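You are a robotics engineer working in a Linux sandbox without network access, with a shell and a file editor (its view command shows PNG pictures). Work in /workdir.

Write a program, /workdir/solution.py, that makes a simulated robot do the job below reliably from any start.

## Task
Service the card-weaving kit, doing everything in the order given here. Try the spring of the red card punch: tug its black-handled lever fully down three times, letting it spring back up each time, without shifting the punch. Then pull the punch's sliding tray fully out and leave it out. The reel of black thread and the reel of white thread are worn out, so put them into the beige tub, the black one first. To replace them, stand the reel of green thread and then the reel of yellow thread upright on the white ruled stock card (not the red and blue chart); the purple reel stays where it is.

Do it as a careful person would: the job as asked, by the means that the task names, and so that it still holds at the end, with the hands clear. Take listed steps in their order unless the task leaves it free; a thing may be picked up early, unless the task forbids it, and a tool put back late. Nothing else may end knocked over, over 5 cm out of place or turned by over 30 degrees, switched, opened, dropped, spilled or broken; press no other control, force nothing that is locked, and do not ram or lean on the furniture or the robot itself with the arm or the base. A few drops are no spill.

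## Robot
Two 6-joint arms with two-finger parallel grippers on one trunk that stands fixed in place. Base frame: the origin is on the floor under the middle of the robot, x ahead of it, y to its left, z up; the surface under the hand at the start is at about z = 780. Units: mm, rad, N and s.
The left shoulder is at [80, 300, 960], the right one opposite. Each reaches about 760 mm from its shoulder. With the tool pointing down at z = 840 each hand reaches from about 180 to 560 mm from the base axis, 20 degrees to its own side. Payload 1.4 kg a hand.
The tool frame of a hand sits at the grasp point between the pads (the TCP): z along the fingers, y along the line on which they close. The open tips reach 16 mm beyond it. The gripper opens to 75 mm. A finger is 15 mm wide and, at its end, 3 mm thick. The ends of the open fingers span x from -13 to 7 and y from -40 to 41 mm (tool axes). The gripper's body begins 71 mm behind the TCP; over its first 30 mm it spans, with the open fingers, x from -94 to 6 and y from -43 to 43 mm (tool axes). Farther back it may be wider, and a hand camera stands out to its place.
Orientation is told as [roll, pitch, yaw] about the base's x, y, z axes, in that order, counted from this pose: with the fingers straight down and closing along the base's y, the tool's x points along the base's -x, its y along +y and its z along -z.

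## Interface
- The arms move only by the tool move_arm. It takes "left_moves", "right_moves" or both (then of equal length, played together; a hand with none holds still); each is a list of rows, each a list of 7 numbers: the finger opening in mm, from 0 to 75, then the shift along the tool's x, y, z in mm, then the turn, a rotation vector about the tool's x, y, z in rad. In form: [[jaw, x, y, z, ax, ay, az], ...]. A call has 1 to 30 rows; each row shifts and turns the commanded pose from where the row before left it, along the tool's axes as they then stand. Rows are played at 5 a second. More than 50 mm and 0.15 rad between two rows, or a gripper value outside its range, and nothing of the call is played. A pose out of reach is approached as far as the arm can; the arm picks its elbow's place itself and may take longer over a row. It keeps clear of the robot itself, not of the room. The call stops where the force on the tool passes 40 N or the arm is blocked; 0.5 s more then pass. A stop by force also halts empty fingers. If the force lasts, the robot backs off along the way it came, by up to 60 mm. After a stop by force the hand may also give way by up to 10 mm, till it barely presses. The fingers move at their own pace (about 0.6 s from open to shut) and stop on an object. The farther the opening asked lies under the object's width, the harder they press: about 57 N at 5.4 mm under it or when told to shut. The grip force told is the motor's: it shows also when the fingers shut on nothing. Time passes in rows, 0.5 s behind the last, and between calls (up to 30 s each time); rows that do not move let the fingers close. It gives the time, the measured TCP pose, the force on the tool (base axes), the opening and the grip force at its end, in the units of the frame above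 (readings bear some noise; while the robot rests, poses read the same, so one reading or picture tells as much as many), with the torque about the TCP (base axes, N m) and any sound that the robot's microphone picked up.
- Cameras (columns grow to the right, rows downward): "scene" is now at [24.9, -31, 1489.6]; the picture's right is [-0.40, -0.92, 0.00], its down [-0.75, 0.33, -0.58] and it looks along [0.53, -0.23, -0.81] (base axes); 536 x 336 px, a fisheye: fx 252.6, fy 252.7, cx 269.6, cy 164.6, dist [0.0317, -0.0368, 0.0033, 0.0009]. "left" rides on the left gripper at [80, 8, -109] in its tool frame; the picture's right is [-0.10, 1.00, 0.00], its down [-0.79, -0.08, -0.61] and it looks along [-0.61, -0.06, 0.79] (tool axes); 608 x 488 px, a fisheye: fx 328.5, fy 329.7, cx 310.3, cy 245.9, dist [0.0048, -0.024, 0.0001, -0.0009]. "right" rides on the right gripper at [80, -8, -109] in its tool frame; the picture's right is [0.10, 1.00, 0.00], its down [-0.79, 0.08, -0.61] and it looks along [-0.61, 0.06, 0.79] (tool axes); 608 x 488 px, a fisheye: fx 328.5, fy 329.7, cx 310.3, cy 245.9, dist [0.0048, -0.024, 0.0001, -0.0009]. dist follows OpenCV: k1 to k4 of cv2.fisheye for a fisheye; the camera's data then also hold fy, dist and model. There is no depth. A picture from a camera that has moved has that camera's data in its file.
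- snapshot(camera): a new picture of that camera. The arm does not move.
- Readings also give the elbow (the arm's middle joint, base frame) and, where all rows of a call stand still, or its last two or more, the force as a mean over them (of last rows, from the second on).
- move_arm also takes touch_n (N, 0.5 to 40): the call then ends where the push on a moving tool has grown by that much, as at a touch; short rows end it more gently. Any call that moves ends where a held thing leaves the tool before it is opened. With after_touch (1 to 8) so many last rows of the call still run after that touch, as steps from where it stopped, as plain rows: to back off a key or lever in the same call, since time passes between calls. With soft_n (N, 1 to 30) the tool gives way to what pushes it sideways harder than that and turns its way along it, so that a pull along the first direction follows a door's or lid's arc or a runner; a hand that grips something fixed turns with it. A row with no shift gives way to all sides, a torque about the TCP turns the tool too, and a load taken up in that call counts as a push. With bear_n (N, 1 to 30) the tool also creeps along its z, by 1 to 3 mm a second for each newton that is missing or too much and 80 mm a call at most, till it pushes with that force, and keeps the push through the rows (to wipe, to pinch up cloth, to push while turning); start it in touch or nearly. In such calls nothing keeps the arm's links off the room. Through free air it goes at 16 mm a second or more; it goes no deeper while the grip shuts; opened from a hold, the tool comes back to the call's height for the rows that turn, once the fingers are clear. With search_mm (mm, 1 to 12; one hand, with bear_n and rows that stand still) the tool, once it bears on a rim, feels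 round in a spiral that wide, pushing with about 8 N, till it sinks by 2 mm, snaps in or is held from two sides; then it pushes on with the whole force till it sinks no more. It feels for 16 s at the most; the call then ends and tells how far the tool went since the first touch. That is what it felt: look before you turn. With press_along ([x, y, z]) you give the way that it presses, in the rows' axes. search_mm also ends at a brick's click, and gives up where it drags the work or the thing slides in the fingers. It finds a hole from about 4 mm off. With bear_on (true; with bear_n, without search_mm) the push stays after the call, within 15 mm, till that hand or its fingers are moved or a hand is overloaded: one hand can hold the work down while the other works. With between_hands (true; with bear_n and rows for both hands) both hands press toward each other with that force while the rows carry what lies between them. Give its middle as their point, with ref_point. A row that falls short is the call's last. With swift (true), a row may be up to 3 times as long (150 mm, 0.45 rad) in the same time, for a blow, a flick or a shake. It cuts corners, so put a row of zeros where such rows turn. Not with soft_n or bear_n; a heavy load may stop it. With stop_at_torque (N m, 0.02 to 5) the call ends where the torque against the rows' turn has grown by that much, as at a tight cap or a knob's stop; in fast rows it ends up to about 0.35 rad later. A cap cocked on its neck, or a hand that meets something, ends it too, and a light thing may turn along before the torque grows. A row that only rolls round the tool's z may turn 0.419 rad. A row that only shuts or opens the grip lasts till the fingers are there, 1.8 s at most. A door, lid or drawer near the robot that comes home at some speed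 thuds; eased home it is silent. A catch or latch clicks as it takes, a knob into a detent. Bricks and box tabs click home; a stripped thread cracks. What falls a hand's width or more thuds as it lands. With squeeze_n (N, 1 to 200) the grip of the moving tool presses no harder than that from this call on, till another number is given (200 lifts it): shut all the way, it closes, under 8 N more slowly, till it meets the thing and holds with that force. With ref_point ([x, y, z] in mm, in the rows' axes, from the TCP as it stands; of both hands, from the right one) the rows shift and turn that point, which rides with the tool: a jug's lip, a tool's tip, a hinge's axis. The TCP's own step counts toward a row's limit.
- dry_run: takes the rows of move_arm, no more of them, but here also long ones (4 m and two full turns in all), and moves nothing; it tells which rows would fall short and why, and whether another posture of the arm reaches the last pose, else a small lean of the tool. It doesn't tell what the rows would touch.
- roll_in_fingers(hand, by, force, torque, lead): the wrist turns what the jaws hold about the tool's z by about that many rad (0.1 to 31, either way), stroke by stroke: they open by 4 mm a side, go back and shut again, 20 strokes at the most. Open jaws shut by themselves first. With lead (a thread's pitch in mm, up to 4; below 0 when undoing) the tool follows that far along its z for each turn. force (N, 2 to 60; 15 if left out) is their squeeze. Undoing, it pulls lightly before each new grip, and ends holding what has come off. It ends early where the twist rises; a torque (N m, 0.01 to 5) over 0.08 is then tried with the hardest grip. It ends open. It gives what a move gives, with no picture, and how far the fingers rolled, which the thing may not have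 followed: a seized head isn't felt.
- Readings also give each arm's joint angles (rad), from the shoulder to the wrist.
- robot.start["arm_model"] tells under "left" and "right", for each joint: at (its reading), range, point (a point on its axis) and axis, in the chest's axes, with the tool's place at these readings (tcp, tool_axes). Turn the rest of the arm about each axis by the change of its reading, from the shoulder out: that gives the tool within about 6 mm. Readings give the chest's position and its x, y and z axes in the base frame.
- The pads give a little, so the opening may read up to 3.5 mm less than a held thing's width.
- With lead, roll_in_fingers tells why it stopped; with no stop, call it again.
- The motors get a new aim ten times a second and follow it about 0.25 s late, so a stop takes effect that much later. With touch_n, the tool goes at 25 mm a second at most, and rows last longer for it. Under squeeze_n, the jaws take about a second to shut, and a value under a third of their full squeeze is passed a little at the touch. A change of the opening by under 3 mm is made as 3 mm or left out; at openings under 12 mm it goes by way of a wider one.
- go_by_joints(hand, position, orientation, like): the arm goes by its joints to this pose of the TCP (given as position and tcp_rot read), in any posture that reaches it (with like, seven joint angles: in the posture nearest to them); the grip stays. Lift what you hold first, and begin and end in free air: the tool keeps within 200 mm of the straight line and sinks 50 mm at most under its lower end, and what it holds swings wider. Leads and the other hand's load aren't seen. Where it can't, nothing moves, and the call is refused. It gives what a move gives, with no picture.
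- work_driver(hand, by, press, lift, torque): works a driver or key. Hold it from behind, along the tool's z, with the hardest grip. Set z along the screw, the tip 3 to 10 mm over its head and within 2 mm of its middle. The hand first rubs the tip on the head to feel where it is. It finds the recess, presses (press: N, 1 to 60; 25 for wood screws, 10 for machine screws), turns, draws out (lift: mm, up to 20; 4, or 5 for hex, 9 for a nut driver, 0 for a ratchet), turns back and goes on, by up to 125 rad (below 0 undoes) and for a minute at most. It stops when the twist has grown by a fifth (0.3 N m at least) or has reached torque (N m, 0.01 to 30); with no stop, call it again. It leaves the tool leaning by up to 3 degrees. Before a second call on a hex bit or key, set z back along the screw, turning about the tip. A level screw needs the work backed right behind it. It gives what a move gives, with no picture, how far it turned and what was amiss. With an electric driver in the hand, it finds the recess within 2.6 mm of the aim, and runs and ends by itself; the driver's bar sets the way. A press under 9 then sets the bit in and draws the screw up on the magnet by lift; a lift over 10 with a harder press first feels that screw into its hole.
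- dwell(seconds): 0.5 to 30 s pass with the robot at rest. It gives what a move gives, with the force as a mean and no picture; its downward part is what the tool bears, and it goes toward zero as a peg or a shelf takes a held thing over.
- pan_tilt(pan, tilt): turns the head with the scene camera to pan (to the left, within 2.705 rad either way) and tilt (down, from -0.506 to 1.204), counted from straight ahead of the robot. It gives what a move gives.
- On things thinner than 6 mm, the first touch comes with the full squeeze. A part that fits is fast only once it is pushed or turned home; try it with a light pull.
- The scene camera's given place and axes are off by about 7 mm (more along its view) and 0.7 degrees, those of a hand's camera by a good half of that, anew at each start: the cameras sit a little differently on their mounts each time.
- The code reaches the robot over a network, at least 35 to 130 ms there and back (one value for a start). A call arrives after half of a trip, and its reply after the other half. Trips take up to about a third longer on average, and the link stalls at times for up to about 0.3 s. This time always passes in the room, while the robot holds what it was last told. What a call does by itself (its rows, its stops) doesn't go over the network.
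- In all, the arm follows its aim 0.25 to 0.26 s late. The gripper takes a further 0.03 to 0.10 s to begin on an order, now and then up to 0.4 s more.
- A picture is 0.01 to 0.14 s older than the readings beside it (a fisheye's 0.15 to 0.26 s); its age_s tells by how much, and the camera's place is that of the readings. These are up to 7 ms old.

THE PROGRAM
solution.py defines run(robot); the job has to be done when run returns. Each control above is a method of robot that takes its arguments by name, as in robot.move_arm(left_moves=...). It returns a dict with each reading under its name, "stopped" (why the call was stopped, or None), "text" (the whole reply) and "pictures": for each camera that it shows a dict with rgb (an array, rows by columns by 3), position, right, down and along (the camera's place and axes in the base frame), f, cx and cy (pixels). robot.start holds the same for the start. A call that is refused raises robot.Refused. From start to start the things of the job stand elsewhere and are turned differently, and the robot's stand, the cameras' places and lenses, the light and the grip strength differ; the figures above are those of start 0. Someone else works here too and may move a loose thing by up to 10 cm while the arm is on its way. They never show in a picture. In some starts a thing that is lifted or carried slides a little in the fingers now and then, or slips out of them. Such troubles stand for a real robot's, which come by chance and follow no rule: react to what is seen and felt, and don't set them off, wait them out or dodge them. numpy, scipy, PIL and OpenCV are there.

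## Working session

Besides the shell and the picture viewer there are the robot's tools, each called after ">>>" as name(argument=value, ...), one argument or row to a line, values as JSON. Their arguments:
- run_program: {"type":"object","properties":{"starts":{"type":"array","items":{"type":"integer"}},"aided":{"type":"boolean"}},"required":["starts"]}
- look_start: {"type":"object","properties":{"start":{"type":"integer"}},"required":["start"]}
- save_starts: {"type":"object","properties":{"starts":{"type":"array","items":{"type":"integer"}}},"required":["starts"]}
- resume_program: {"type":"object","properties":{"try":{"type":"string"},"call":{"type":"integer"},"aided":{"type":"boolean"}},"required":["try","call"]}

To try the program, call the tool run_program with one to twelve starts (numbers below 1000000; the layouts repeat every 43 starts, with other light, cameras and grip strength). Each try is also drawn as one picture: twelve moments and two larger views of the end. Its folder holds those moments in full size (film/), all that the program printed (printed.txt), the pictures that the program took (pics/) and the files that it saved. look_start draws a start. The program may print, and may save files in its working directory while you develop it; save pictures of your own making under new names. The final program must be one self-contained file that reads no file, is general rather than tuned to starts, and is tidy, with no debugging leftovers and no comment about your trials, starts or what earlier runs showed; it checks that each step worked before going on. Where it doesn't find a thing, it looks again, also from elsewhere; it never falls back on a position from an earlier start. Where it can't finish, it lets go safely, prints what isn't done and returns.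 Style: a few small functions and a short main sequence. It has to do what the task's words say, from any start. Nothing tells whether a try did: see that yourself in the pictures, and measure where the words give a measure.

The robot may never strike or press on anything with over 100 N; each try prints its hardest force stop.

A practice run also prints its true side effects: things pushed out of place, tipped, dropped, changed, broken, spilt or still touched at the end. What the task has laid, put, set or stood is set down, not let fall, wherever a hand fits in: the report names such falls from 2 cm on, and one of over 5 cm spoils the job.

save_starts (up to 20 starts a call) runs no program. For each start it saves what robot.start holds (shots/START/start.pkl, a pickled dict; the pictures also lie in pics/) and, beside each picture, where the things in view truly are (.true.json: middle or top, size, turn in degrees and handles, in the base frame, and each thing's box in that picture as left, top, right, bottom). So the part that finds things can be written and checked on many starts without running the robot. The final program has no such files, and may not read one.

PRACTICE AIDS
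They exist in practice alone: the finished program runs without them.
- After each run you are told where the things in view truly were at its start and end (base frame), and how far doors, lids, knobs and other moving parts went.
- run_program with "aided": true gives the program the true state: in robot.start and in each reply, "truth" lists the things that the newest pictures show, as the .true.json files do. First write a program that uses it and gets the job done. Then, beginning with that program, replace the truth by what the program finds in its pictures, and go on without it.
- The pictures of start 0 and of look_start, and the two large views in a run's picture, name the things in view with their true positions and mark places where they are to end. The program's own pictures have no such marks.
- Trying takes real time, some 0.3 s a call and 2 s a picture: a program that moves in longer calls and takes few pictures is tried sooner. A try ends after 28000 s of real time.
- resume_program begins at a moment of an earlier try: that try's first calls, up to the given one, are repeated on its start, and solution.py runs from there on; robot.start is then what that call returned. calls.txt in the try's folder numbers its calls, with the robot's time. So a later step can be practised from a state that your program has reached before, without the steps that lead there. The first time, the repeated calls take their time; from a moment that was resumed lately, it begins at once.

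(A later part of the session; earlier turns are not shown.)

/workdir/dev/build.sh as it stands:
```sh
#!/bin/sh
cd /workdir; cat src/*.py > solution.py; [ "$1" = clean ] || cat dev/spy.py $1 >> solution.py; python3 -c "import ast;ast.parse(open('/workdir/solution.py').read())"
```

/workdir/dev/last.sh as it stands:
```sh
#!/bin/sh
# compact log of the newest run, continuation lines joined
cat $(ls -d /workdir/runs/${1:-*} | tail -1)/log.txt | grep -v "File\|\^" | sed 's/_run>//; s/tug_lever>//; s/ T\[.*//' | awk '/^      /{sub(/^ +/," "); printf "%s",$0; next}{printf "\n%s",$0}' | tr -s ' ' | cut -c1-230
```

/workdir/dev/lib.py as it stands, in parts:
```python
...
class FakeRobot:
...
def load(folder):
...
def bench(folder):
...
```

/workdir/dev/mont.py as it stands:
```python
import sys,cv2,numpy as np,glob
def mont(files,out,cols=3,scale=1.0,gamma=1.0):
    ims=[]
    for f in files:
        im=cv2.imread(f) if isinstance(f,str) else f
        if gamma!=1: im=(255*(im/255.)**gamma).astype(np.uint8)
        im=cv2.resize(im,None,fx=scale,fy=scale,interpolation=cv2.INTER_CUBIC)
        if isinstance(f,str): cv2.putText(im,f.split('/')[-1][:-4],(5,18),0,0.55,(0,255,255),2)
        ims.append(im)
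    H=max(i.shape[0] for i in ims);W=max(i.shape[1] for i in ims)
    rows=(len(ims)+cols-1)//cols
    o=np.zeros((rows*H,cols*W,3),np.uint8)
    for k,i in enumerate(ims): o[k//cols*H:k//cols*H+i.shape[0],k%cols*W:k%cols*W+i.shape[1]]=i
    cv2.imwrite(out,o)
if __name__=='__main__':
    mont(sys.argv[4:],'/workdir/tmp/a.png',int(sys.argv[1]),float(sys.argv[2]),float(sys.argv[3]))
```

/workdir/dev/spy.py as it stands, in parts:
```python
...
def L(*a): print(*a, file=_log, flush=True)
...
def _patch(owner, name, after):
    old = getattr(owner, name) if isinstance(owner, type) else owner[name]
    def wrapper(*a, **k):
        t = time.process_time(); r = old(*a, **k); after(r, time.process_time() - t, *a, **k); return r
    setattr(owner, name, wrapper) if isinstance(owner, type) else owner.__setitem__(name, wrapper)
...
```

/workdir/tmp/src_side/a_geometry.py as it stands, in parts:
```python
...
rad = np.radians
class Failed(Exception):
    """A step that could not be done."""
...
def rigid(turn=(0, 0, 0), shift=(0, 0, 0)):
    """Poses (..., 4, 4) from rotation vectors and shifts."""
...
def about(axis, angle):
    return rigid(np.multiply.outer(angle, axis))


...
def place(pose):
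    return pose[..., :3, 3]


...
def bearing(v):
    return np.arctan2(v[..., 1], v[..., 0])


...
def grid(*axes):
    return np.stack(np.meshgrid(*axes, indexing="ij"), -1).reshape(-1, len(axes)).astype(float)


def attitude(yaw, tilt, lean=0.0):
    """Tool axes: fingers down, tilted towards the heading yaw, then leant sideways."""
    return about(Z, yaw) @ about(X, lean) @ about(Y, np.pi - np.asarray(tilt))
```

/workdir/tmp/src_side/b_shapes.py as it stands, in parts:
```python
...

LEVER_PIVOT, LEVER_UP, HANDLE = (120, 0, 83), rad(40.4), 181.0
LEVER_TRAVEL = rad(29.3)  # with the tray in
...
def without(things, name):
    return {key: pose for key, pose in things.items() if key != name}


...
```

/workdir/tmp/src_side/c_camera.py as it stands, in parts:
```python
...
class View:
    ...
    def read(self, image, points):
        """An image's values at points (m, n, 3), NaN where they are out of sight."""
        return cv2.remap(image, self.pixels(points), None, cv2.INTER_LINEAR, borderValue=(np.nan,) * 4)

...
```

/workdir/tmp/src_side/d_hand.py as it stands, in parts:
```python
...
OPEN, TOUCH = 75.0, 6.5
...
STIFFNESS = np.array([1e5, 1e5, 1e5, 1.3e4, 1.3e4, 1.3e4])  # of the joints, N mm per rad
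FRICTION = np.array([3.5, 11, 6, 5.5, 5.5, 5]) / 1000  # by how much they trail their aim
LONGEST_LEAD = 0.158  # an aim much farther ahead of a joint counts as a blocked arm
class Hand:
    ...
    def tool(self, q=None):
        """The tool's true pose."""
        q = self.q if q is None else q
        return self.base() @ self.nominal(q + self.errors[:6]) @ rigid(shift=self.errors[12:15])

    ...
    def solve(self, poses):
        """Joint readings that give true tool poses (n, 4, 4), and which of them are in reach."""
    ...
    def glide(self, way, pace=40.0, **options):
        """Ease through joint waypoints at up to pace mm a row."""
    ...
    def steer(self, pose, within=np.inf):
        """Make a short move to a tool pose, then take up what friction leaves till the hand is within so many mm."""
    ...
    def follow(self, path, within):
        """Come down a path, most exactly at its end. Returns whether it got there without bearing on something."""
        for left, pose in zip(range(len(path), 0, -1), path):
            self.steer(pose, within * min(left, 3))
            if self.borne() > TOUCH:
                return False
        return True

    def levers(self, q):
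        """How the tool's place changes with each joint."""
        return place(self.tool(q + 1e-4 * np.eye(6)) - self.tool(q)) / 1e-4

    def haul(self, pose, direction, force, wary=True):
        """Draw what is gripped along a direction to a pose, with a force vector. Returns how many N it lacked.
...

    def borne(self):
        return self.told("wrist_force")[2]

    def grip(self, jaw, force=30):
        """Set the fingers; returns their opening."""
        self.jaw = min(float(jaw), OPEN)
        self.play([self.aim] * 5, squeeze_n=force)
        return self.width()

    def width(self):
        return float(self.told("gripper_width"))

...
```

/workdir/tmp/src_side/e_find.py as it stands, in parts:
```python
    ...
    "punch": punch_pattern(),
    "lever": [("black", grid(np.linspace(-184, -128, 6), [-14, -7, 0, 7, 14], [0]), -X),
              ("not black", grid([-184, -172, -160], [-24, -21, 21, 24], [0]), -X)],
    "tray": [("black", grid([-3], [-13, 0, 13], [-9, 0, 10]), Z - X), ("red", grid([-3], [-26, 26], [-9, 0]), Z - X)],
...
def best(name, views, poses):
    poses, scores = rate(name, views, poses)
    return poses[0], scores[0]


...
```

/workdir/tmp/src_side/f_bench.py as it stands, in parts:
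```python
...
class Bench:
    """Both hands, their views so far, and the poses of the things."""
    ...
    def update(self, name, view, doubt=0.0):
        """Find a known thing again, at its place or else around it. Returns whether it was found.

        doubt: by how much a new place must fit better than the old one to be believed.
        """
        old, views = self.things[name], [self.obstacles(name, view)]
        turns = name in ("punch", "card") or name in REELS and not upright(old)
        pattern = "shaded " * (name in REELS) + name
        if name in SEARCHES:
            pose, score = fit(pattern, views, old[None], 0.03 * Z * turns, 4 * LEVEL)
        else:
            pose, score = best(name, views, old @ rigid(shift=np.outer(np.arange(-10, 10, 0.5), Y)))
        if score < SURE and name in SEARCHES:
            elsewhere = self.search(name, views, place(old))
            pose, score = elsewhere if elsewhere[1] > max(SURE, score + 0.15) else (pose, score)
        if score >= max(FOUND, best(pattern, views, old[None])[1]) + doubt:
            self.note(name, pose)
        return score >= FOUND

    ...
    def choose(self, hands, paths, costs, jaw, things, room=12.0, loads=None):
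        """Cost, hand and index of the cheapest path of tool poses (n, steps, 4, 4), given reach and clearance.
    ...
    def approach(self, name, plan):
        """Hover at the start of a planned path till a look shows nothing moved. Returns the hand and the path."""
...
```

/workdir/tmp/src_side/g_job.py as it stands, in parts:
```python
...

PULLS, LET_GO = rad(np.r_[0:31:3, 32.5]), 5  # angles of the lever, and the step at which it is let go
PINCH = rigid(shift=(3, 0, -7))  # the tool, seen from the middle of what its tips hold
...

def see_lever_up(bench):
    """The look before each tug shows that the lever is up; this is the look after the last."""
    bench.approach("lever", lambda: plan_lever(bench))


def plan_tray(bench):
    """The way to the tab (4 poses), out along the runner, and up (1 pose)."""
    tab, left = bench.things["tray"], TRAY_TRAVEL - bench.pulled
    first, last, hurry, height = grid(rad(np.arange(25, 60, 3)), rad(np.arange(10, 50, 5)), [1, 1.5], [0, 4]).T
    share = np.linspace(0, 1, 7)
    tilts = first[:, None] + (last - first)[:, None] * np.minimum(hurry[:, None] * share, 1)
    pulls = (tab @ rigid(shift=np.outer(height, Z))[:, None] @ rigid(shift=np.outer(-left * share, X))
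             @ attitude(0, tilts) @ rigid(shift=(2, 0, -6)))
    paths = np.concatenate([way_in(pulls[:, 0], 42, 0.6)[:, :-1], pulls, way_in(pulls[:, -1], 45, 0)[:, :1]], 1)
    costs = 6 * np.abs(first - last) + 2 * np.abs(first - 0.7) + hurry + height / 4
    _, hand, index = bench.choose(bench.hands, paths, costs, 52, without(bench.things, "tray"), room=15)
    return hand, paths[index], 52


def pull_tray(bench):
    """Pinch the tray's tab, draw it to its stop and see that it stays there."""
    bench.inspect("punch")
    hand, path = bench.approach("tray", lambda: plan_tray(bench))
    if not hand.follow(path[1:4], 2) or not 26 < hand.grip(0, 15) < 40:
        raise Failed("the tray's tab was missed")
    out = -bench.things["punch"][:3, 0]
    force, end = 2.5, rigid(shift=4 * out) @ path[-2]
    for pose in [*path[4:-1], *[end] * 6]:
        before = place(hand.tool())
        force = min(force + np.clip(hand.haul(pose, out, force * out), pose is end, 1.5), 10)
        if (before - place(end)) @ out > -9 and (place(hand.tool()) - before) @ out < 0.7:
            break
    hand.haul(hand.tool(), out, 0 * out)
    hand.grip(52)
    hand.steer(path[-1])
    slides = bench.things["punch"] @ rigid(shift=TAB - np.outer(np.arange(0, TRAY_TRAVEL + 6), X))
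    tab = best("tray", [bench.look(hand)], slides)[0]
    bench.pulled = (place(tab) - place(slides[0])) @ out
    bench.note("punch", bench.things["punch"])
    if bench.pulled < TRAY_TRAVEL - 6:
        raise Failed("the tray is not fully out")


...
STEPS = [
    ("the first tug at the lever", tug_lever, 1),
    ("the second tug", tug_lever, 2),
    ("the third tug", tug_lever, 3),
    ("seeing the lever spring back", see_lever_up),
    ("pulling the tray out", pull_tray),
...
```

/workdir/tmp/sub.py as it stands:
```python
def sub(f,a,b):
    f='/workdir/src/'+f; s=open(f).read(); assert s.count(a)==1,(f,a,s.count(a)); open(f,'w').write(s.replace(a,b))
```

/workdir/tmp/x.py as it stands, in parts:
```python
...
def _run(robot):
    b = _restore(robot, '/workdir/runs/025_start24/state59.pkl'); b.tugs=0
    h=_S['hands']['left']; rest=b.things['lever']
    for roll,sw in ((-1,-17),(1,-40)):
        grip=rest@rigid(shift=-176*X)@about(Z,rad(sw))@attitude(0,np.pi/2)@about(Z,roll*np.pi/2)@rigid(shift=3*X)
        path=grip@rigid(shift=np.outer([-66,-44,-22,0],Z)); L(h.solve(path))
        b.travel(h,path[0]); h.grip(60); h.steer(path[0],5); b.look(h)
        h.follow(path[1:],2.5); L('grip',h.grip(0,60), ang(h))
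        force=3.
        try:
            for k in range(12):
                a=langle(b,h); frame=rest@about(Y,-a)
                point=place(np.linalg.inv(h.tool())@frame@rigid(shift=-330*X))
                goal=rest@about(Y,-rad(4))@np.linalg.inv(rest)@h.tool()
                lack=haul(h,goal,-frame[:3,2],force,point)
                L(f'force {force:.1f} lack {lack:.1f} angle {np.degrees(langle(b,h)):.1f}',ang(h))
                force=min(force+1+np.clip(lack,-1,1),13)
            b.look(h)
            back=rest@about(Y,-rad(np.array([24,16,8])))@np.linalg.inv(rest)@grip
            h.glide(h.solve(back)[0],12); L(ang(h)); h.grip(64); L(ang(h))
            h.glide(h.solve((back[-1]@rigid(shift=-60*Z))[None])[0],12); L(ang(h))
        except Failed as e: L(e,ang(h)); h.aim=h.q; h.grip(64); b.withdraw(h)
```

```bash
cd /workdir && cat > tmp/r2.py <<'E'
exec(open('/workdir/dev/lib.py').read())
d=pickle.load(open('runs/025_start24/state59.pkl','rb')); b=Bench(FakeRobot(d['start'])); b.things=d['things']
for h in b.hands: h.errors=d['hands'][h.side]['errors']
rest=b.things['lever']; print(place(b.things['punch']), np.degrees(bearing(rest[:3,0])))
P=rad(np.arange(0,33,4))
for h in b.hands:
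  print(h.side, np.degrees(h.errors[:6]), h.errors[9:15], h.limits.T)
  for R in (176,182):
    for off in (0,3,6,9):
        for roll in (-1,1):
            ok=[]
            for sw in range(-60,61,5):
                arc=rest@about(Y,-P)@rigid(shift=-R*X)@about(Z,rad(sw))@attitude(0,np.pi/2+rad(off))@about(Z,roll*np.pi/2)@rigid(shift=3*X)
                path=np.vstack([arc[:1]@rigid(shift=-60*Z),arc])
                q,r=h.solve(path)
                if r.all():
                    m=np.minimum(q-h.limits[:,0],h.limits[:,1]-q).min(0)
                    ok.append(f"{sw}({m.min():.2f}j{m.argmin()})")
            if ok: print(R,off,roll,' '.join(ok))
E
python3 tmp/r2.py
```

```text
[739.26  54.34 780.  ] -0.8746389402967348
right [ 0.    0.88  0.16 -1.2   1.55 -2.1 ] [-0.    0.    3.52  1.09  0.58 -2.27] [[-2.52 -1.48  0.45 -1.48  0.09 -2.  ]
 [ 2.96  2.    2.99  1.48  3.05  2.  ]]
left [ 0.9   0.98  0.48 -3.75  0.42  1.35] [-2.38  5.88  6.83  1.26  0.55 -3.03] [[-2.52 -1.48  0.45 -1.48  0.09 -2.  ]
 [ 2.96  2.    2.99  1.48  3.05  2.  ]]
176 3 1 -55(0.05j2) -50(0.09j2) -45(0.10j2) -40(0.08j2) -35(0.02j2)
176 6 -1 -30(0.05j2) -25(0.11j2) -20(0.15j2) -15(0.15j2) -10(0.13j2) -5(0.07j2)
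176 6 1 -60(0.21j2) -55(0.25j2) -50(0.27j2) -45(0.28j2) -40(0.26j2) -35(0.23j2) -30(0.17j2) -25(0.08j2)
176 9 -1 -40(0.05j2) -35(0.16j2) -30(0.23j2) -25(0.26j5) -20(0.26j5) -15(0.26j5) -10(0.26j5) -5(0.25j5) 0(0.20j2) 5(0.10j2)
176 9 1 -60(0.35j2) -55(0.38j2) -50(0.40j2) -45(0.40j2) -40(0.39j2) -35(0.36j2) -30(0.32j2) -25(0.25j2) -20(0.15j2)
182 3 1 -60(0.08j2) -55(0.14j2) -50(0.16j2) -45(0.17j2) -40(0.15j2) -35(0.11j2) -30(0.02j2)
182 6 -1 -35(0.04j2) -30(0.13j2) -25(0.19j2) -20(0.21j2) -15(0.21j2) -10(0.19j2) -5(0.15j2) 0(0.06j2)
182 6 1 -60(0.27j2) -55(0.31j2) -50(0.33j2) -45(0.33j2) -40(0.31j2) -35(0.28j2) -30(0.23j2) -25(0.15j2) -20(0.00j2)
182 9 -1 -40(0.14j2) -35(0.23j2) -30(0.25j5) -25(0.25j5) -20(0.26j5) -15(0.26j5) -10(0.26j5) -5(0.25j5) 0(0.24j5) 5(0.16j2) 10(0.01j2)
182 9 1 -60(0.39j3) -55(0.39j3) -50(0.39j3) -45(0.39j3) -40(0.40j3) -35(0.40j2) -30(0.36j2) -25(0.30j2) -20(0.21j2) -15(0.07j2)
```

View /workdir/runs/031_start24/film.png

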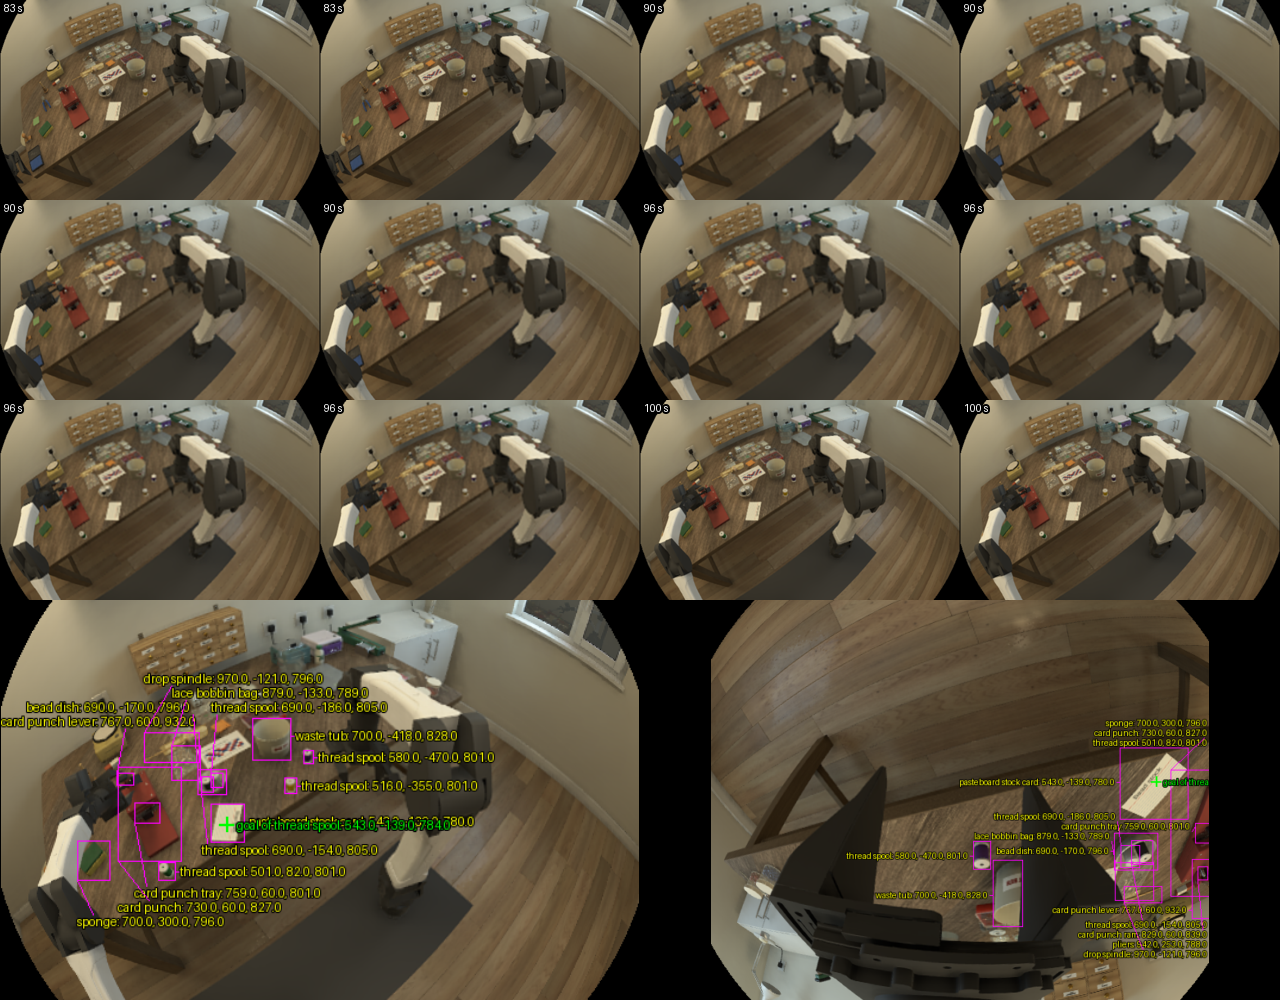

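```bash
cd /workdir && sed -i 's/for roll,sw in ((-1,-17),(1,-40)):/for roll,sw,off in ((-1,-15,6),(1,-35,6)):/; s/@attitude(0,np.pi\/2)@/@attitude(0,np.pi\/2+rad(off))@/' tmp/x.py && dev/build.sh tmp/x.py
```

```text
(no output)
```

>>> resume_program(
  try="025_start24",
  call=59,
  aided=true,
)

```text
start 24: the program ran to its end; ended at 183 s after 57 calls; force stops 0; side effects: none; picture: runs/032_start24/film.png
truly, at the start (base frame, mm): card punch lever middle [767.0, 60.0, 932.0], turned to -0.0 degrees (shut 0.0, open 36.0); card punch tray middle [759.0, 60.0, 801.0], slid to 0.0 (shut 0.0, open 120.0); thread spool middle [690.0, -154.0, 805.0], turned -90.0 degrees; waste tub middle [700.0, -418.0, 828.0], turned -2.0 degrees; thread spool middle [690.0, -186.0, 805.0], turned -90.0 degrees; thread spool middle [501.0, 82.0, 801.0], turned 134.0 degrees; pasteboard stock card middle [543.0, -139.0, 780.0], turned 140.0 degrees; thread spool middle [516.0, -355.0, 801.0], turned -166.0 degrees; ink pad middle [570.0, 450.0, 788.0], turned -90.0 degrees; thread spool middle [580.0, -470.0, 801.0], turned -90.0 degrees; sponge middle [700.0, 300.0, 796.0]; bead dish middle [690.0, -170.0, 796.0], turned -90.0 degrees; rubber stamp middle [730.0, 470.0, 819.0], turned -90.0 degrees; threading chart middle [833.0, -280.0, 780.0], its own corners [[777.0, -190.0, 780.0], [771.0, -365.0, 780.0], [889.0, -370.0, 780.0], [895.0, -194.0, 780.0]], 100% lying open
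truly, at the end (base frame, mm): card punch lever middle [775.0, 57.0, 932.0], turned to -0.0 degrees (shut 0.0, open 36.0); card punch tray middle [767.0, 56.0, 801.0], slid to 0.0 (shut 0.0, open 120.0); thread spool middle [690.0, -154.0, 805.0], turned -90.0 degrees; waste tub middle [700.0, -418.0, 828.0], turned -2.0 degrees; thread spool middle [690.0, -186.0, 805.0], turned -90.0 degrees; thread spool middle [501.0, 82.0, 801.0], turned 134.0 degrees; pasteboard stock card middle [543.0, -139.0, 780.0], turned 140.0 degrees; thread spool middle [516.0, -355.0, 801.0], turned -166.0 degrees; card punch middle [738.0, 55.0, 827.0], turned -88.0 degrees; card punch ram middle [837.0, 58.0, 839.0], slid to -0.0 (shut 0.0, open 10.0); sponge middle [700.0, 300.0, 796.0]; bead dish middle [690.0, -170.0, 796.0], turned -90.0 degrees; thread spool middle [580.0, -470.0, 801.0], turned -90.0 degrees; pliers middle [942.0, 253.0, 788.0], turned 10.0 degrees; lace bobbin bag middle [879.0, -133.0, 789.0], turned -90.0 degrees; green card blank middle [840.0, 375.0, 780.0], turned -95.0 degrees
truly, parts that move: card punch lever turns from 0 (shut) to 36 (open) degrees: -0 at the start, -0 to 29.4 on the way, -0 at the end; card punch tray slides from 0 (shut) to 120 (open) mm: 0 at the start, 0 to 0 on the way, 0 at the end; card punch ram slides from 0 (shut) to 10 (open) mm: -0 at the start, -0 to 8 on the way, -0 at the end
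calls 116 pictures 4 cpu 3
```

```bash
cd /workdir && dev/last.sh
```

```text
(array([[0.3, 0.8, 1.1, 0.3, 1.5, 1.7], [0.3, 0.9, 1. , 0.3, 1.5, 1.7], [0.3, 1. , 0.8, 0.4, 1.5, 1.7], [0.3, 1.1, 0.6, 0.5, 1.5, 1.7]]), array([ True, True, True, True]))
#60 88s travel l n16 [ 670. 70.9 1015.4] y112 t-17 l-55 F[-2.2 1.3 1.1] w75.0 g0.0 lag [ 4.6 9.5 -4.3 -10.6 3.6 3.2]
#61 90s grip l n5 [ 672.3 72.9 1016.7] y112 t-17 l-55 F[-1.9 1.4 1.1] w61.2 g0.0 lag [ 3.6 6.5 0.7 -5.6 3.6 3.2]
#62 91s steer l n3 [ 672.2 69. 1017.2] y113 t-17 l-56 F[-6.9 1.5 -0.3] w61.2 g0.2 lag [ 2.6 11. 1.4 -2.2 2.1 4.5]
#64 picture 1 left look>view
 view 16 ties 3 0.7s
#65 94s follow>steer l n4 [689.7 62.9 999. ] y113 t-17 l-55 F[-1.8 0.9 0.1] w61.2 g0.1 lag [ 0.8 7.8 -0.2 -0.4 -1.9 2.8]
#66 96s follow>steer l n4 [707.8 58.6 990.5] y113 t-18 l-55 F[-14.4 4.4 -0.9] w61.2 g0.2 lag [ 2.2 9.3 -2.1 2.7 -3. -2.2]
#67 97s follow>steer l n4 [725.7 50.2 984.8] y113 t-18 l-56 F[ 6.7 -1.6 2.9] w61.2 g0.1 lag [ 0.7 6.7 20.1 -3.1 -3.2 -4.6]
#68 99s follow>steer l n3 [723.9 51.6 968.1] y112 t-17 l-54 F[11.9 -3. 1.2] w61.2 g0.0 lag [ 1.1 -7.8 25.3 -12. 0.7 -3. ]
#69 100s follow>steer l n3 [724.4 52.1 966.2] y112 t-16 l-54 F[-2.5 1.4 -1.7] w61.2 g0.1 lag [ 1.6 -22.4 23.4 -13.8 0.5 -1.4]
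#70 101s follow>steer l n3 [724.3 51.8 974.1] y112 t-17 l-55 F[ 1.9 -0.2 -0.3] w61.2 g0.0 lag [ 2. -25.9 21.6 -14.6 2.3 0.1]
#71 102s follow>steer l n3 [724.8 52. 973.9] y112 t-17 l-55 F[-0.7 0.8 -1.7] w61.2 g0.2 lag [ 2.5 -33.5 26.8 -18.5 2.2 1.7]
#72 104s follow>steer l n3 [724.6 51.7 978.4] y112 t-17 l-56 F[ 4.3 -1.5 -0.9] w61.2 g0.0 lag [ 2.9 -29. 17.9 -10.3 4. 1.3]
#73 106s grip l n5 [720.3 51.1 973.8] y111 t-16 l-54 F[ 4.5 -0.8 1.1] w18.3 g59.0 lag [ 0.9 -25. 12.9 -34.3 6. 8.3]
grip 18.3 [1.4]
#74 108s haul l n6 [711.1 51.3 962.8] y110 t-16 l-57 F[-0.9 1.7 3.1] w18.0 g59.4 lag [ 5.7 -1.4 28.6 -14.5 11.3 -15. ]
force 3.0 lack 0.1 angle 6.4 [5.5]
#75 109s haul l n4 [705. 52.5 952.7] y110 t-15 l-61 F[ 7. -1.5 2.9] w17.8 g58.8 lag [ 8.2 2.6 37. -2.8 8.1 -28.5]
force 4.1 lack 0.5 angle 10.2 [9.1]
#76 111s haul l n4 [698.8 52.1 941.2] y110 t-15 l-64 F[2.4 0.7 5.1] w17.8 g59.0 lag [ 6. 13.2 32. 19.2 2.9 -41.2]
force 5.7 lack 0.1 angle 14.4 [12.8]
#77 112s haul l n5 [693.8 52.7 930.1] y110 t-15 l-68 F[ 5.1 -0.4 4.6] w17.8 g58.4 lag [ 8.7 33.5 37.1 22.3 6.2 -46.9]
force 6.8 lack 0.4 angle 18.3 [16.4]
#78 114s haul l n5 [689.2 52.5 919. ] y110 t-15 l-72 F[ 0.2 -0.1 7.5] w17.8 g58.7 lag [ 6.1 51.1 31.5 54.9 0.1 -56.3]
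force 8.2 lack 0.0 angle 22.2 [20.5]
#79 115s haul l n4 [685.1 52.2 906.1] y109 t-15 l-76 F[-1. 1.5 9.5] w17.8 g59.0 lag [ 5.7 57. 34.6 58.1 1.2 -63.9]
force 9.2 lack -0.1 angle 26.5 [24.5]
#80 117s haul l n4 [681.6 52.4 892.4] y108 t-13 l-80 F[-3.8 1.7 10.4] w17.8 g59.3 lag [ 5.5 56.6 32.9 85.4 2.9 -64.6]
force 10.1 lack -0.6 angle 31.0 [28.9]
#81 118s haul l n5 [682. 52.6 890.2] y117 t-22 l-85 F[-4.5 2.6 14.6] w19.6 g58.8 lag [ 4.5 77.7 36.2 68.6 0.6 -85.3]
force 10.5 lack 1.9 angle 31.7 [29.3]
#82 120s haul l n4 [682.7 51.9 889.3] y-173 t-92 l-89 F[-4.8 3.3 15.8] w22.7 g59.4 lag [ 4.1 90.3 36.4 78.5 -4.4 -85.8]
force 12.5 lack 2.0 angle 31.9 [29.4]
#83 121s haul l n5 [683.3 51.9 888.2] y-79 t173 l-85 F[-5.1 2.5 15.7] w25.7 g58.8 lag [ 5.4 94.7 33.7 78.2 -11.2 -84. ]
force 13.0 lack 1.9 angle 32.3 [29.4]
#84 123s haul l n5 [682.3 51.4 887.7] y-74 t168 l-79 F[-8.1 3.6 16.5] w29.0 g58.9 lag [ 8.4 87.7 32.7 96.2 -15.2 -78.8]
force 13.0 lack 1.5 angle 32.5 [29.4]
#85 125s haul l n6 [679.2 48.3 886.8] y-72 t165 l-73 F[-8.9 4.3 16.1] w32.3 g59.1 lag [ 7.4 84.6 32.8 95.7 -23.3 -75.7]
force 13.0 lack 1.2 angle 32.9 [29.4]
#87 picture 2 left look>view
 view 17 ties 0 0.3s
#88 131s _run l n20 [705.7 48.5 956.5] y113 t-19 l-62 F[-8.1 3.4 0.9] w18.3 g59.1 MOVED card punch [ 5. -3. 0.] lag [ 0.7 4.5 2.5 -27.9 20.2 -5.5]
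[9.1]
#89 134s grip l n5 [707.6 46.8 962. ] y115 t-20 l-63 F[ 0.2 0.1 -0.6] w63.6 g0.0 lag [-1.3 4.5 4.5 -6.9 18.2 -7.5]
[-0.0]
#90 136s _run l n8 [659.8 66.8 973.9] y114 t-18 l-62 F[ 6. -2.3 -0.7] w63.6 g0.0 lag [ 1. -23.3 17.1 -13.6 7.5 -5.4]
[-0.0]
(array([[ 0.3, 0.7, 1.2, 0.2, 1.2, -1.4], [ 0.3, 0.8, 1. , 0.2, 1.2, -1.3], [ 0.3, 0.9, 0.9, 0.3, 1.2, -1.3], [ 0.3, 1.1, 0.7, 0.4, 1.2, -1.3]]), array([ True, True, True, True]))
#91 142s travel l n27 [ 680.9 91.4 1010.3] y-66 t40 l55 F[1.5 0.3 0.9] w63.6 g0.0 lag [-4.5 4.6 4.1 1.3 -3.9 -8.1]
#92 144s grip l n5 [ 681.3 92.7 1010.3] y-66 t40 l55 F[-3.1 1.7 0.7] w59.4 g0.1 lag [-2.5 4.6 4.1 1.3 -3.9 -8.1]
#93 145s steer l n3 [ 681.5 94.2 1008.7] y-67 t40 l54 F[-1.4 -0.2 1. ] w59.4 g0.0 lag [-4.4 6.1 13.3 -8.5 -4.7 -7.1]
#95 picture 3 left look>view
 view 18 ties 3 0.5s
#96 148s follow>steer l n4 [697.7 85.6 994.6] y-67 t39 l55 F[-6.7 2.5 -1.1] w59.4 g0.0 lag [ 2.3 3.7 8.8 -4.4 3.5 1.9]
#97 150s follow>steer l n5 [712.4 71.1 987. ] y-66 t39 l55 F[-7.6 2.6 -2.3] w59.4 g0.0 lag [ 4.7 5.2 7.1 -1.6 4.8 9. ]
#98 151s follow>steer l n4 [726.9 57.3 976.3] y-65 t40 l54 F[-16.6 6.5 -2.5] w59.4 g0.0 lag [ 5. -1.7 25.5 -16.5 3.3 3.6]
#99 153s grip l n5 [724.6 56.3 973.3] y-66 t39 l53 F[-2.3 1.6 0.8] w18.3 g59.2 lag [ 3. -1.7 25.5 -32.5 5.3 12.6]
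grip 18.3 [1.6]
#100 155s haul l n4 [717. 57.4 965.3] y-66 t39 l57 F[10. -2.2 3. ] w18.0 g58.7 lag [ 7.4 0. 30.5 -10.4 9.3 -6.1]
force 3.0 lack 0.6 angle 4.7 [5.5]
#101 156s haul l n4 [709.7 56.4 954. ] y-67 t38 l61 F[ 9.1 -2.4 3.2] w17.8 g59.0 lag [ 6.8 4.2 32.8 6.9 9.4 -11.2]
force 4.6 lack -0.0 angle 9.1 [9.6]
#102 157s haul l n4 [704.1 56.2 943.2] y-67 t38 l64 F[ 5.2 -0.4 3.7] w17.8 g59.0 lag [ 7.7 12. 36.5 16.5 3.7 -21.1]
force 5.6 lack 0.3 angle 13.1 [13.3]
#103 159s haul l n5 [699.1 56.5 932.3] y-67 t38 l68 F[5.8 0.1 4.9] w17.8 g58.6 lag [ 8.5 35.9 40.4 20.3 2.5 -26.1]
force 6.9 lack 0.4 angle 17.0 [16.9]
#104 161s haul l n5 [694.8 57. 919.7] y-67 t38 l72 F[0.2 2.1 8.3] w17.8 g59.2 lag [ 8. 49.6 36.2 49.6 -2.7 -33.5]
force 8.3 lack -0.1 angle 21.4 [20.8]
#105 162s haul l n4 [690.9 56.4 908.6] y-67 t38 l76 F[-4.6 2.2 8.9] w17.8 g58.5 lag [ 6.1 57.6 35.4 64.7 1.3 -33.1]
force 9.2 lack -0.0 angle 25.3 [24.9]
#106 164s haul l n4 [687.4 56.3 895. ] y-67 t38 l80 F[-0.7 0.9 9.4] w17.8 g58.6 lag [ 5.1 61.2 35.6 72.8 -1.7 -37.3]
force 10.2 lack -0.4 angle 29.8 [28.9]
#107 165s haul l n4 [687.1 55.8 891.8] y-51 t54 l84 F[-2.8 1.3 14.3] w19.6 g59.1 lag [ 4. 75.5 38.4 86.4 -1.9 -65.1]
force 10.8 lack 1.7 angle 30.9 [29.3]
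#108 167s haul l n4 [687.8 55.6 892. ] y10 t115 l88 F[-4.2 2.9 15.6] w22.4 g59.4 lag [ 5.2 90. 37.8 93.8 -5.1 -40.9]
force 12.8 lack 1.9 angle 30.8 [29.3]
#109 168s haul l n5 [687.1 55.5 892.4] y91 t-164 l84 F[-5.4 2.5 15.3] w25.5 g58.7 lag [ 4.4 90.1 32.6 101.2 -12.1 -40. ]
force 13.0 lack 1.7 angle 30.7 [29.3]
#110 170s haul l n5 [685.8 56.1 890.6] y103 t-152 l78 F[-6.4 3. 14.3] w28.6 g59.0 lag [ 5.4 82. 35.4 100.6 -16.5 -32.7]
force 13.0 lack 1.0 angle 31.4 [29.3]
#111 172s haul l n6 [684.1 54.7 889.7] y104 t-150 l73 F[-10.5 4.1 17.8] w30.8 g59.1 lag [ 3.8 98.9 20. 79.7 -29.1 -50.7]
force 13.0 lack 2.1 angle 31.7 [29.3]
#113 picture 4 left look>view
 view 19 ties 0 0.4s
#114 178s _run l n20 [709.7 56.1 959.3] y-64 t40 l62 F[-6.3 2.1 0.4] w18.5 g59.2 MOVED card punch [ 3. -2. 0.] lag [ -2.9 10.3 5.4 -30. 0.7 2.3]
[8.6]
#115 180s grip l n5 [711.4 53. 966.2] y-63 t42 l63 F[ 1.3 -1.1 1.4] w64.0 g0.1 lag [ -2.9 10.3 12.4 -14. 2.7 5.3]
[-0.0]
#116 183s _run l n8 [669. 88.1 968.2] y-65 t40 l61 F[ 6.5 -3.3 -0.1] w64.0 g0.0 lag [ -5.5 -22.2 16.7 -11.5 -9.2 -2.6]
[-0.0]
```

```bash
cd /workdir && cat dev/show.py; sed -n 60,90p dev/lib.py; python3 dev/show.py 032_start24 2 1 16 17 18 19
```

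```text
exec(open('/workdir/dev/lib.py').read())
import types
b=bench(glob.glob(f'/workdir/runs/{sys.argv[1]}*')[0]); cols,s=int(sys.argv[2]),float(sys.argv[3]); ims=[]
for a in sys.argv[4:]:
    v=b.views[int(a)] if a[0]!='#' else min(b.views,key=lambda v:abs(v.log['n']-int(a[1:])))
    i=b.views.index(v); T=dict(b.views[min(i+1,len(b.views)-1)].log['things']); v.pose=v.log['pose']
    if v.log['held']: T[v.log['held']]=v.log['tool']@v.log['load']
    im=draw(v,T,s,0.65,terms=[0]); cv2.putText(im,f"{i} #{v.log['n']}",(5,18),0,0.6,(0,255,255),2); ims.append(im)
mont(ims,'/workdir/tmp/a.png',cols)
    im=(255*(v.rgb[...,::-1]/255.)**gamma).astype(np.uint8); im=cv2.resize(im,None,fx=s,fy=s,interpolation=cv2.INTER_CUBIC)
    for n,p in things.items():
        for k,t in enumerate(PATTERNS.get(n,[])):
            if terms is None or k in terms: dots(v,carry(p,t[1]),im,COLS[k],s)
    if crop is not None:
        c,r=crop; u=(v.pixels(np.array([c],float))[0]*s).astype(int); r=int(r*s)
        im=cv2.copyMakeBorder(im,2*r,2*r,2*r,2*r,cv2.BORDER_CONSTANT); u=np.clip(u,-r,np.array(im.shape[1::-1])-3*r)
        im=im[u[1]+r:u[1]+3*r,u[0]+r:u[0]+3*r]
    return np.ascontiguousarray(im[::-1,::-1])
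```

View /workdir/tmp/a.png

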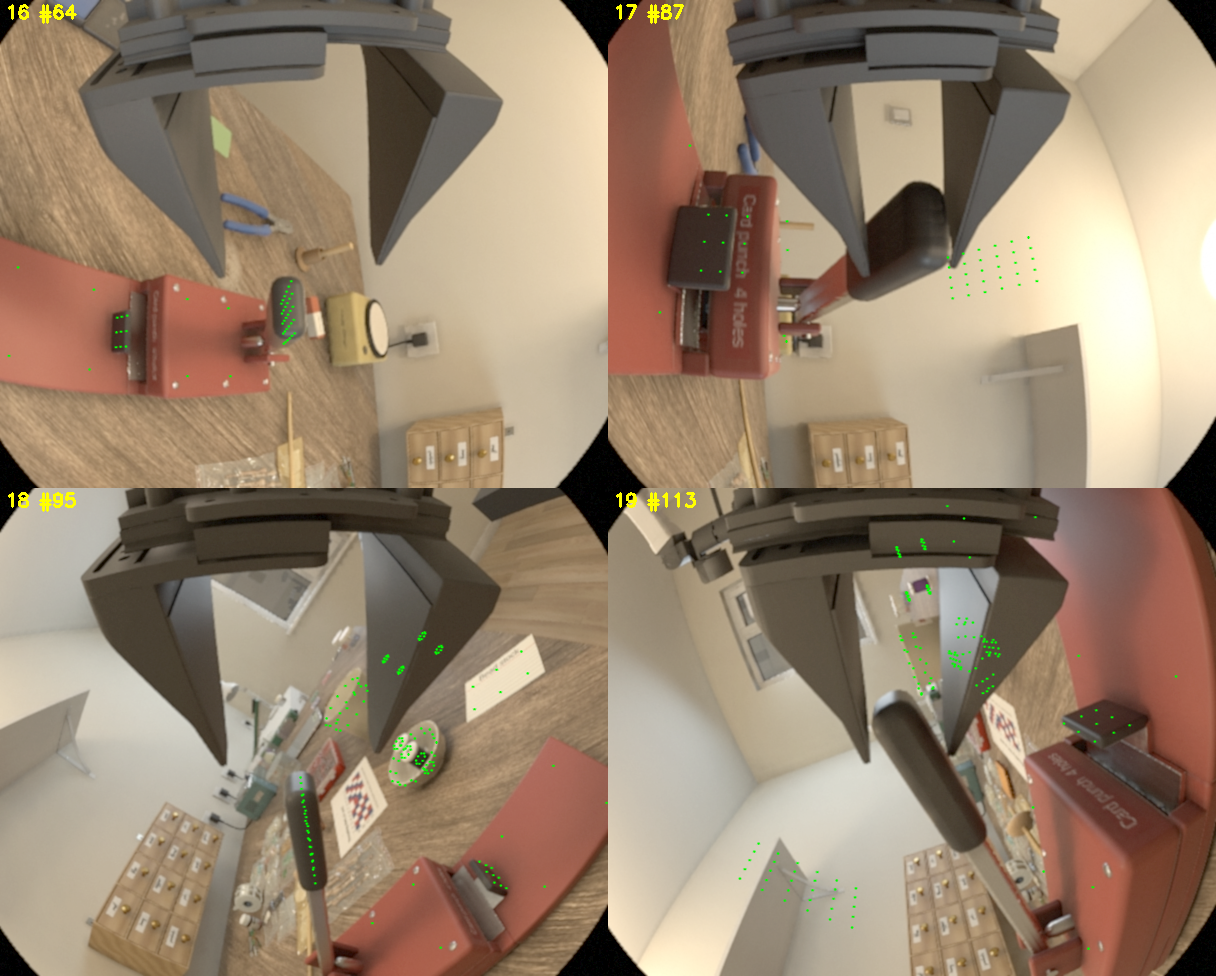

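```bash
cd /workdir && cat tmp/sub.py && cat > tmp/e.py <<'E'
exec(open('/workdir/tmp/sub.py').read())
s=open('/workdir/src/g_job.py').read()
a=s.index("PULLS, LET_GO"); b=s.index("def see_lever_up")
new='''STROKE = rad(3)  # by which the lever is turned at a time
LEVER_JAW, TRAY_JAW = 66, 52


def plan_lever(bench):
    """The way to the handle (3 poses) and down its arc.

    One finger goes over the handle and one under it, like a wrench, since the wrist is too soft for a sideways pull.
    """
    roll, swing, slope = rad(grid([-90, 90], np.arange(-40, 41, 5), np.arange(0, 13, 2))).T
    share = np.linspace(0, 1, 4)
    holds = attitude(swing[:, None], np.pi / 2 + np.outer(slope, 1 - share)) @ about(Z, roll[:, None])
    arcs = bench.things["lever"] @ about(Y, -LEVER_TRAVEL * share) @ rigid(shift=-HANDLE * X) @ holds @ rigid(shift=3 * X)
    paths = np.concatenate([arcs[:, :1] @ rigid(shift=np.outer([-75, -50, -25], Z)), arcs], 1)
    costs = 5 * np.abs(swing) + 15 * slope
    _, hand, index = bench.choose(bench.hands, paths, costs, LEVER_JAW, without(bench.things, "lever"))
    return hand, paths[index], LEVER_JAW


def lever_angle(bench, hand):
    """How far down the lever is, going by the hand that holds it."""
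    x, _, z = place(np.linalg.inv(bench.things["lever"]) @ hand.tool())
    return np.arctan2(-z, -x)


def pull_down(bench, hand):
    """Turn the gripped lever till more force takes it no farther, and yield to its spring. Returns if it hit its stop."""
    rest, force, way, down = bench.things["lever"], 3.5, [], False
    while not down and len(way) < 18 and hand.width() > 12:
        way.append(hand.q)
        angle = lever_angle(bench, hand)
        lever = rest @ about(Y, -angle)
        lacking = hand.haul(rest @ about(Y, -STROKE) @ np.linalg.inv(rest) @ hand.tool(), -lever[:3, 2], force,
                            place(np.linalg.inv(hand.tool()) @ lever @ rigid(shift=-295 * X)))
        down = angle > LEVER_TRAVEL - rad(1.5) and lever_angle(bench, hand) < angle + STROKE / 3
        force = min(force + 0.85 + np.clip(lacking, -1, 0.7), 14)
    hand.glide(way[min(4, len(way) - 1):][::-1], 10)
    return down


def tug_lever(bench, count):
    """Grip the handle, pull it fully down and let it spring back."""
    if bench.tugs >= count:
        return
    hand, path = bench.approach("lever", lambda: plan_lever(bench))
    if not hand.follow(path[1:4], 3) or not 14 < hand.grip(0, 70) < 26:
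        raise Failed("the lever's handle was missed")
    bench.tugs += pull_down(bench, hand)
    hand.grip(OPEN)
    hand.steer(hand.tool() @ rigid(shift=-65 * Z))
    if bench.tugs < count:
        raise Failed("the lever did not go fully down")


'''
open('/workdir/src/g_job.py','w').write(s[:a]+new+s[b:])
sub('g_job.py','''costs, 52, without(bench.things, "tray"), room=15)
    return hand, paths[index], 52''','''costs, TRAY_JAW, without(bench.things, "tray"), room=15)
    return hand, paths[index], TRAY_JAW''')
sub('g_job.py','hand.haul(pose, out, force * out)','hand.haul(pose, out, force)')
sub('g_job.py','''    hand.haul(hand.tool(), out, 0 * out)
    hand.grip(52)''','''    hand.haul(hand.tool(), out, 0)
    hand.grip(TRAY_JAW)''')
s=open('/workdir/src/d_hand.py').read()
a=s.index("    def levers"); b=s.index("    def borne")
new='''    def haul(self, pose, direction, force, point=(0, 0, 0)):
        """Draw what is gripped to a pose, with a force that acts at a point of the tool. Returns how many N it lacked."""
        q, point = self.solve(pose[None])[0][0], rigid(shift=point)
        levers = place((self.tool(q + 1e-4 * np.eye(6)) - self.tool(q)) @ point) @ direction / 1e-4
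        lead = q - self.q + levers * force / STIFFNESS + FRICTION * np.tanh((q - self.q) / 0.01)
        self.glide([self.q + lead / max(1, np.abs(lead).max() / LONGEST_LEAD)], 12)
        return place((pose - self.tool()) @ point) @ direction / (levers ** 2 / STIFFNESS).sum()

'''
open('/workdir/src/d_hand.py','w').write(s[:a]+new+s[b:])
sub('b_shapes.py','rad(40.4), 181.0','rad(40.4), 169.0')
sub('e_find.py','''    "lever": [("black", grid(np.linspace(-184, -128, 6), [-14, -7, 0, 7, 14], [0]), -X),
              ("not black", grid([-184, -172, -160], [-24, -21, 21, 24], [0]), -X)],''','''    "lever": [("black", grid(np.linspace(-180, -130, 6), [-10, 0, 10], [-6, 0, 6]), -X),
              ("not black", grid([-180, -165], [-10, 0, 10], [-17, -13, 13, 17]), -X)],''')
sub('f_bench.py','''            pose, score = best(name, views, old @ rigid(shift=np.outer(np.arange(-10, 10, 0.5), Y)))''','''            across = Z if name == "lever" else Y
            pose, score = best(name, views, old @ rigid(shift=np.outer(np.arange(-10, 10, 0.5), across)))''')
E
python3 tmp/e.py
cat > tmp/x.py <<'E'
_S['marks']=1; _S['verbose']=1
del STEPS[5:]
def ang(h): return [x['now'] for x in h.reading.get('truth',()) if 'lever' in x['name'] or 'tray' in x['name']]
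_patch(Hand,'haul',lambda r,t,h,p,d,f,*a: L(f"      force {f:.1f} lack {r:.1f} angle {np.degrees(lever_angle(_S['bench'],h)):.1f} {ang(h)}"))
_patch(globals(),'best',lambda r,t,name,v,p: L(f"   best {name} {r[1]:.2f} {place(np.linalg.inv(p[len(p)//2])@r[0])}") if name in ('lever','tray') else 0)
E
dev/build.sh tmp/x.py; python3 dev/plan.py 1 4 5 19 20 24 17 3 | cut -c1-120
```

```text
def sub(f,a,b):
    f='/workdir/src/'+f; s=open(f).read(); assert s.count(a)==1,(f,a,s.count(a)); open(f,'w').write(s.replace(a,b))
1: lever l y-80 t0 l50> t0  c32 | tray l y10 t49 l0> t45 c9 | black r y59 t35 l0 c9 > r y-43 t35 l0 c9/7 a0 s[ 19. -19.]
4: lever r y64 t0 l-50>t0 l c32 | tray r y-27 t49 l0> t45 c9 | black r y84 t15 l0 c10 > r y-1 t20 l8 c12/17 a9 s[ 7. 12.
5: lever l y-69 t10 l50>t10  c31 | tray l y22 t49 l0> t35 c9 | black r y-94 t0 l24 c9 > r y-2 t35 l16 c8/4 a34 s[19. 19.
19: lever l y-85 t-15 l50>-15  c32 | tray l y5 t49 l0> t45 c9 | black r y52 t30 l0 c10 > r y-43 t35 l0 c12/6 a5 s[ 19. -
20: lever l y106 t0 l-52>t0 l c32 | tray l y17 t49 l0> t45 c9 | black r y63 t45 l-24 c7 > r y15 t50 l0 c8/7 a24 s[25. 10
24: lever l y110 t0 l-56>t0 l c32 | tray l y21 t52 l0> t35 c5 | black r y67 t35 l-24 c6 > r y2 t45 l-16 c7/10 a12 s[ 19.
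17: lever l y-86 t0 l50> t0  c32 | tray l y4 t46 l0> t25 c9 | black r y47 t35 l-16 c7 > r y29 t35 l0 c10/6 a16 s[19. 19.
3: lever l y-70 t0 l50> t0  c32 | tray l y21 t49 l0> t45 c9 | black r y58 t15 l0 c9 > r y1 t20 l-8 c12/17 a9 s[  7. -12.
```

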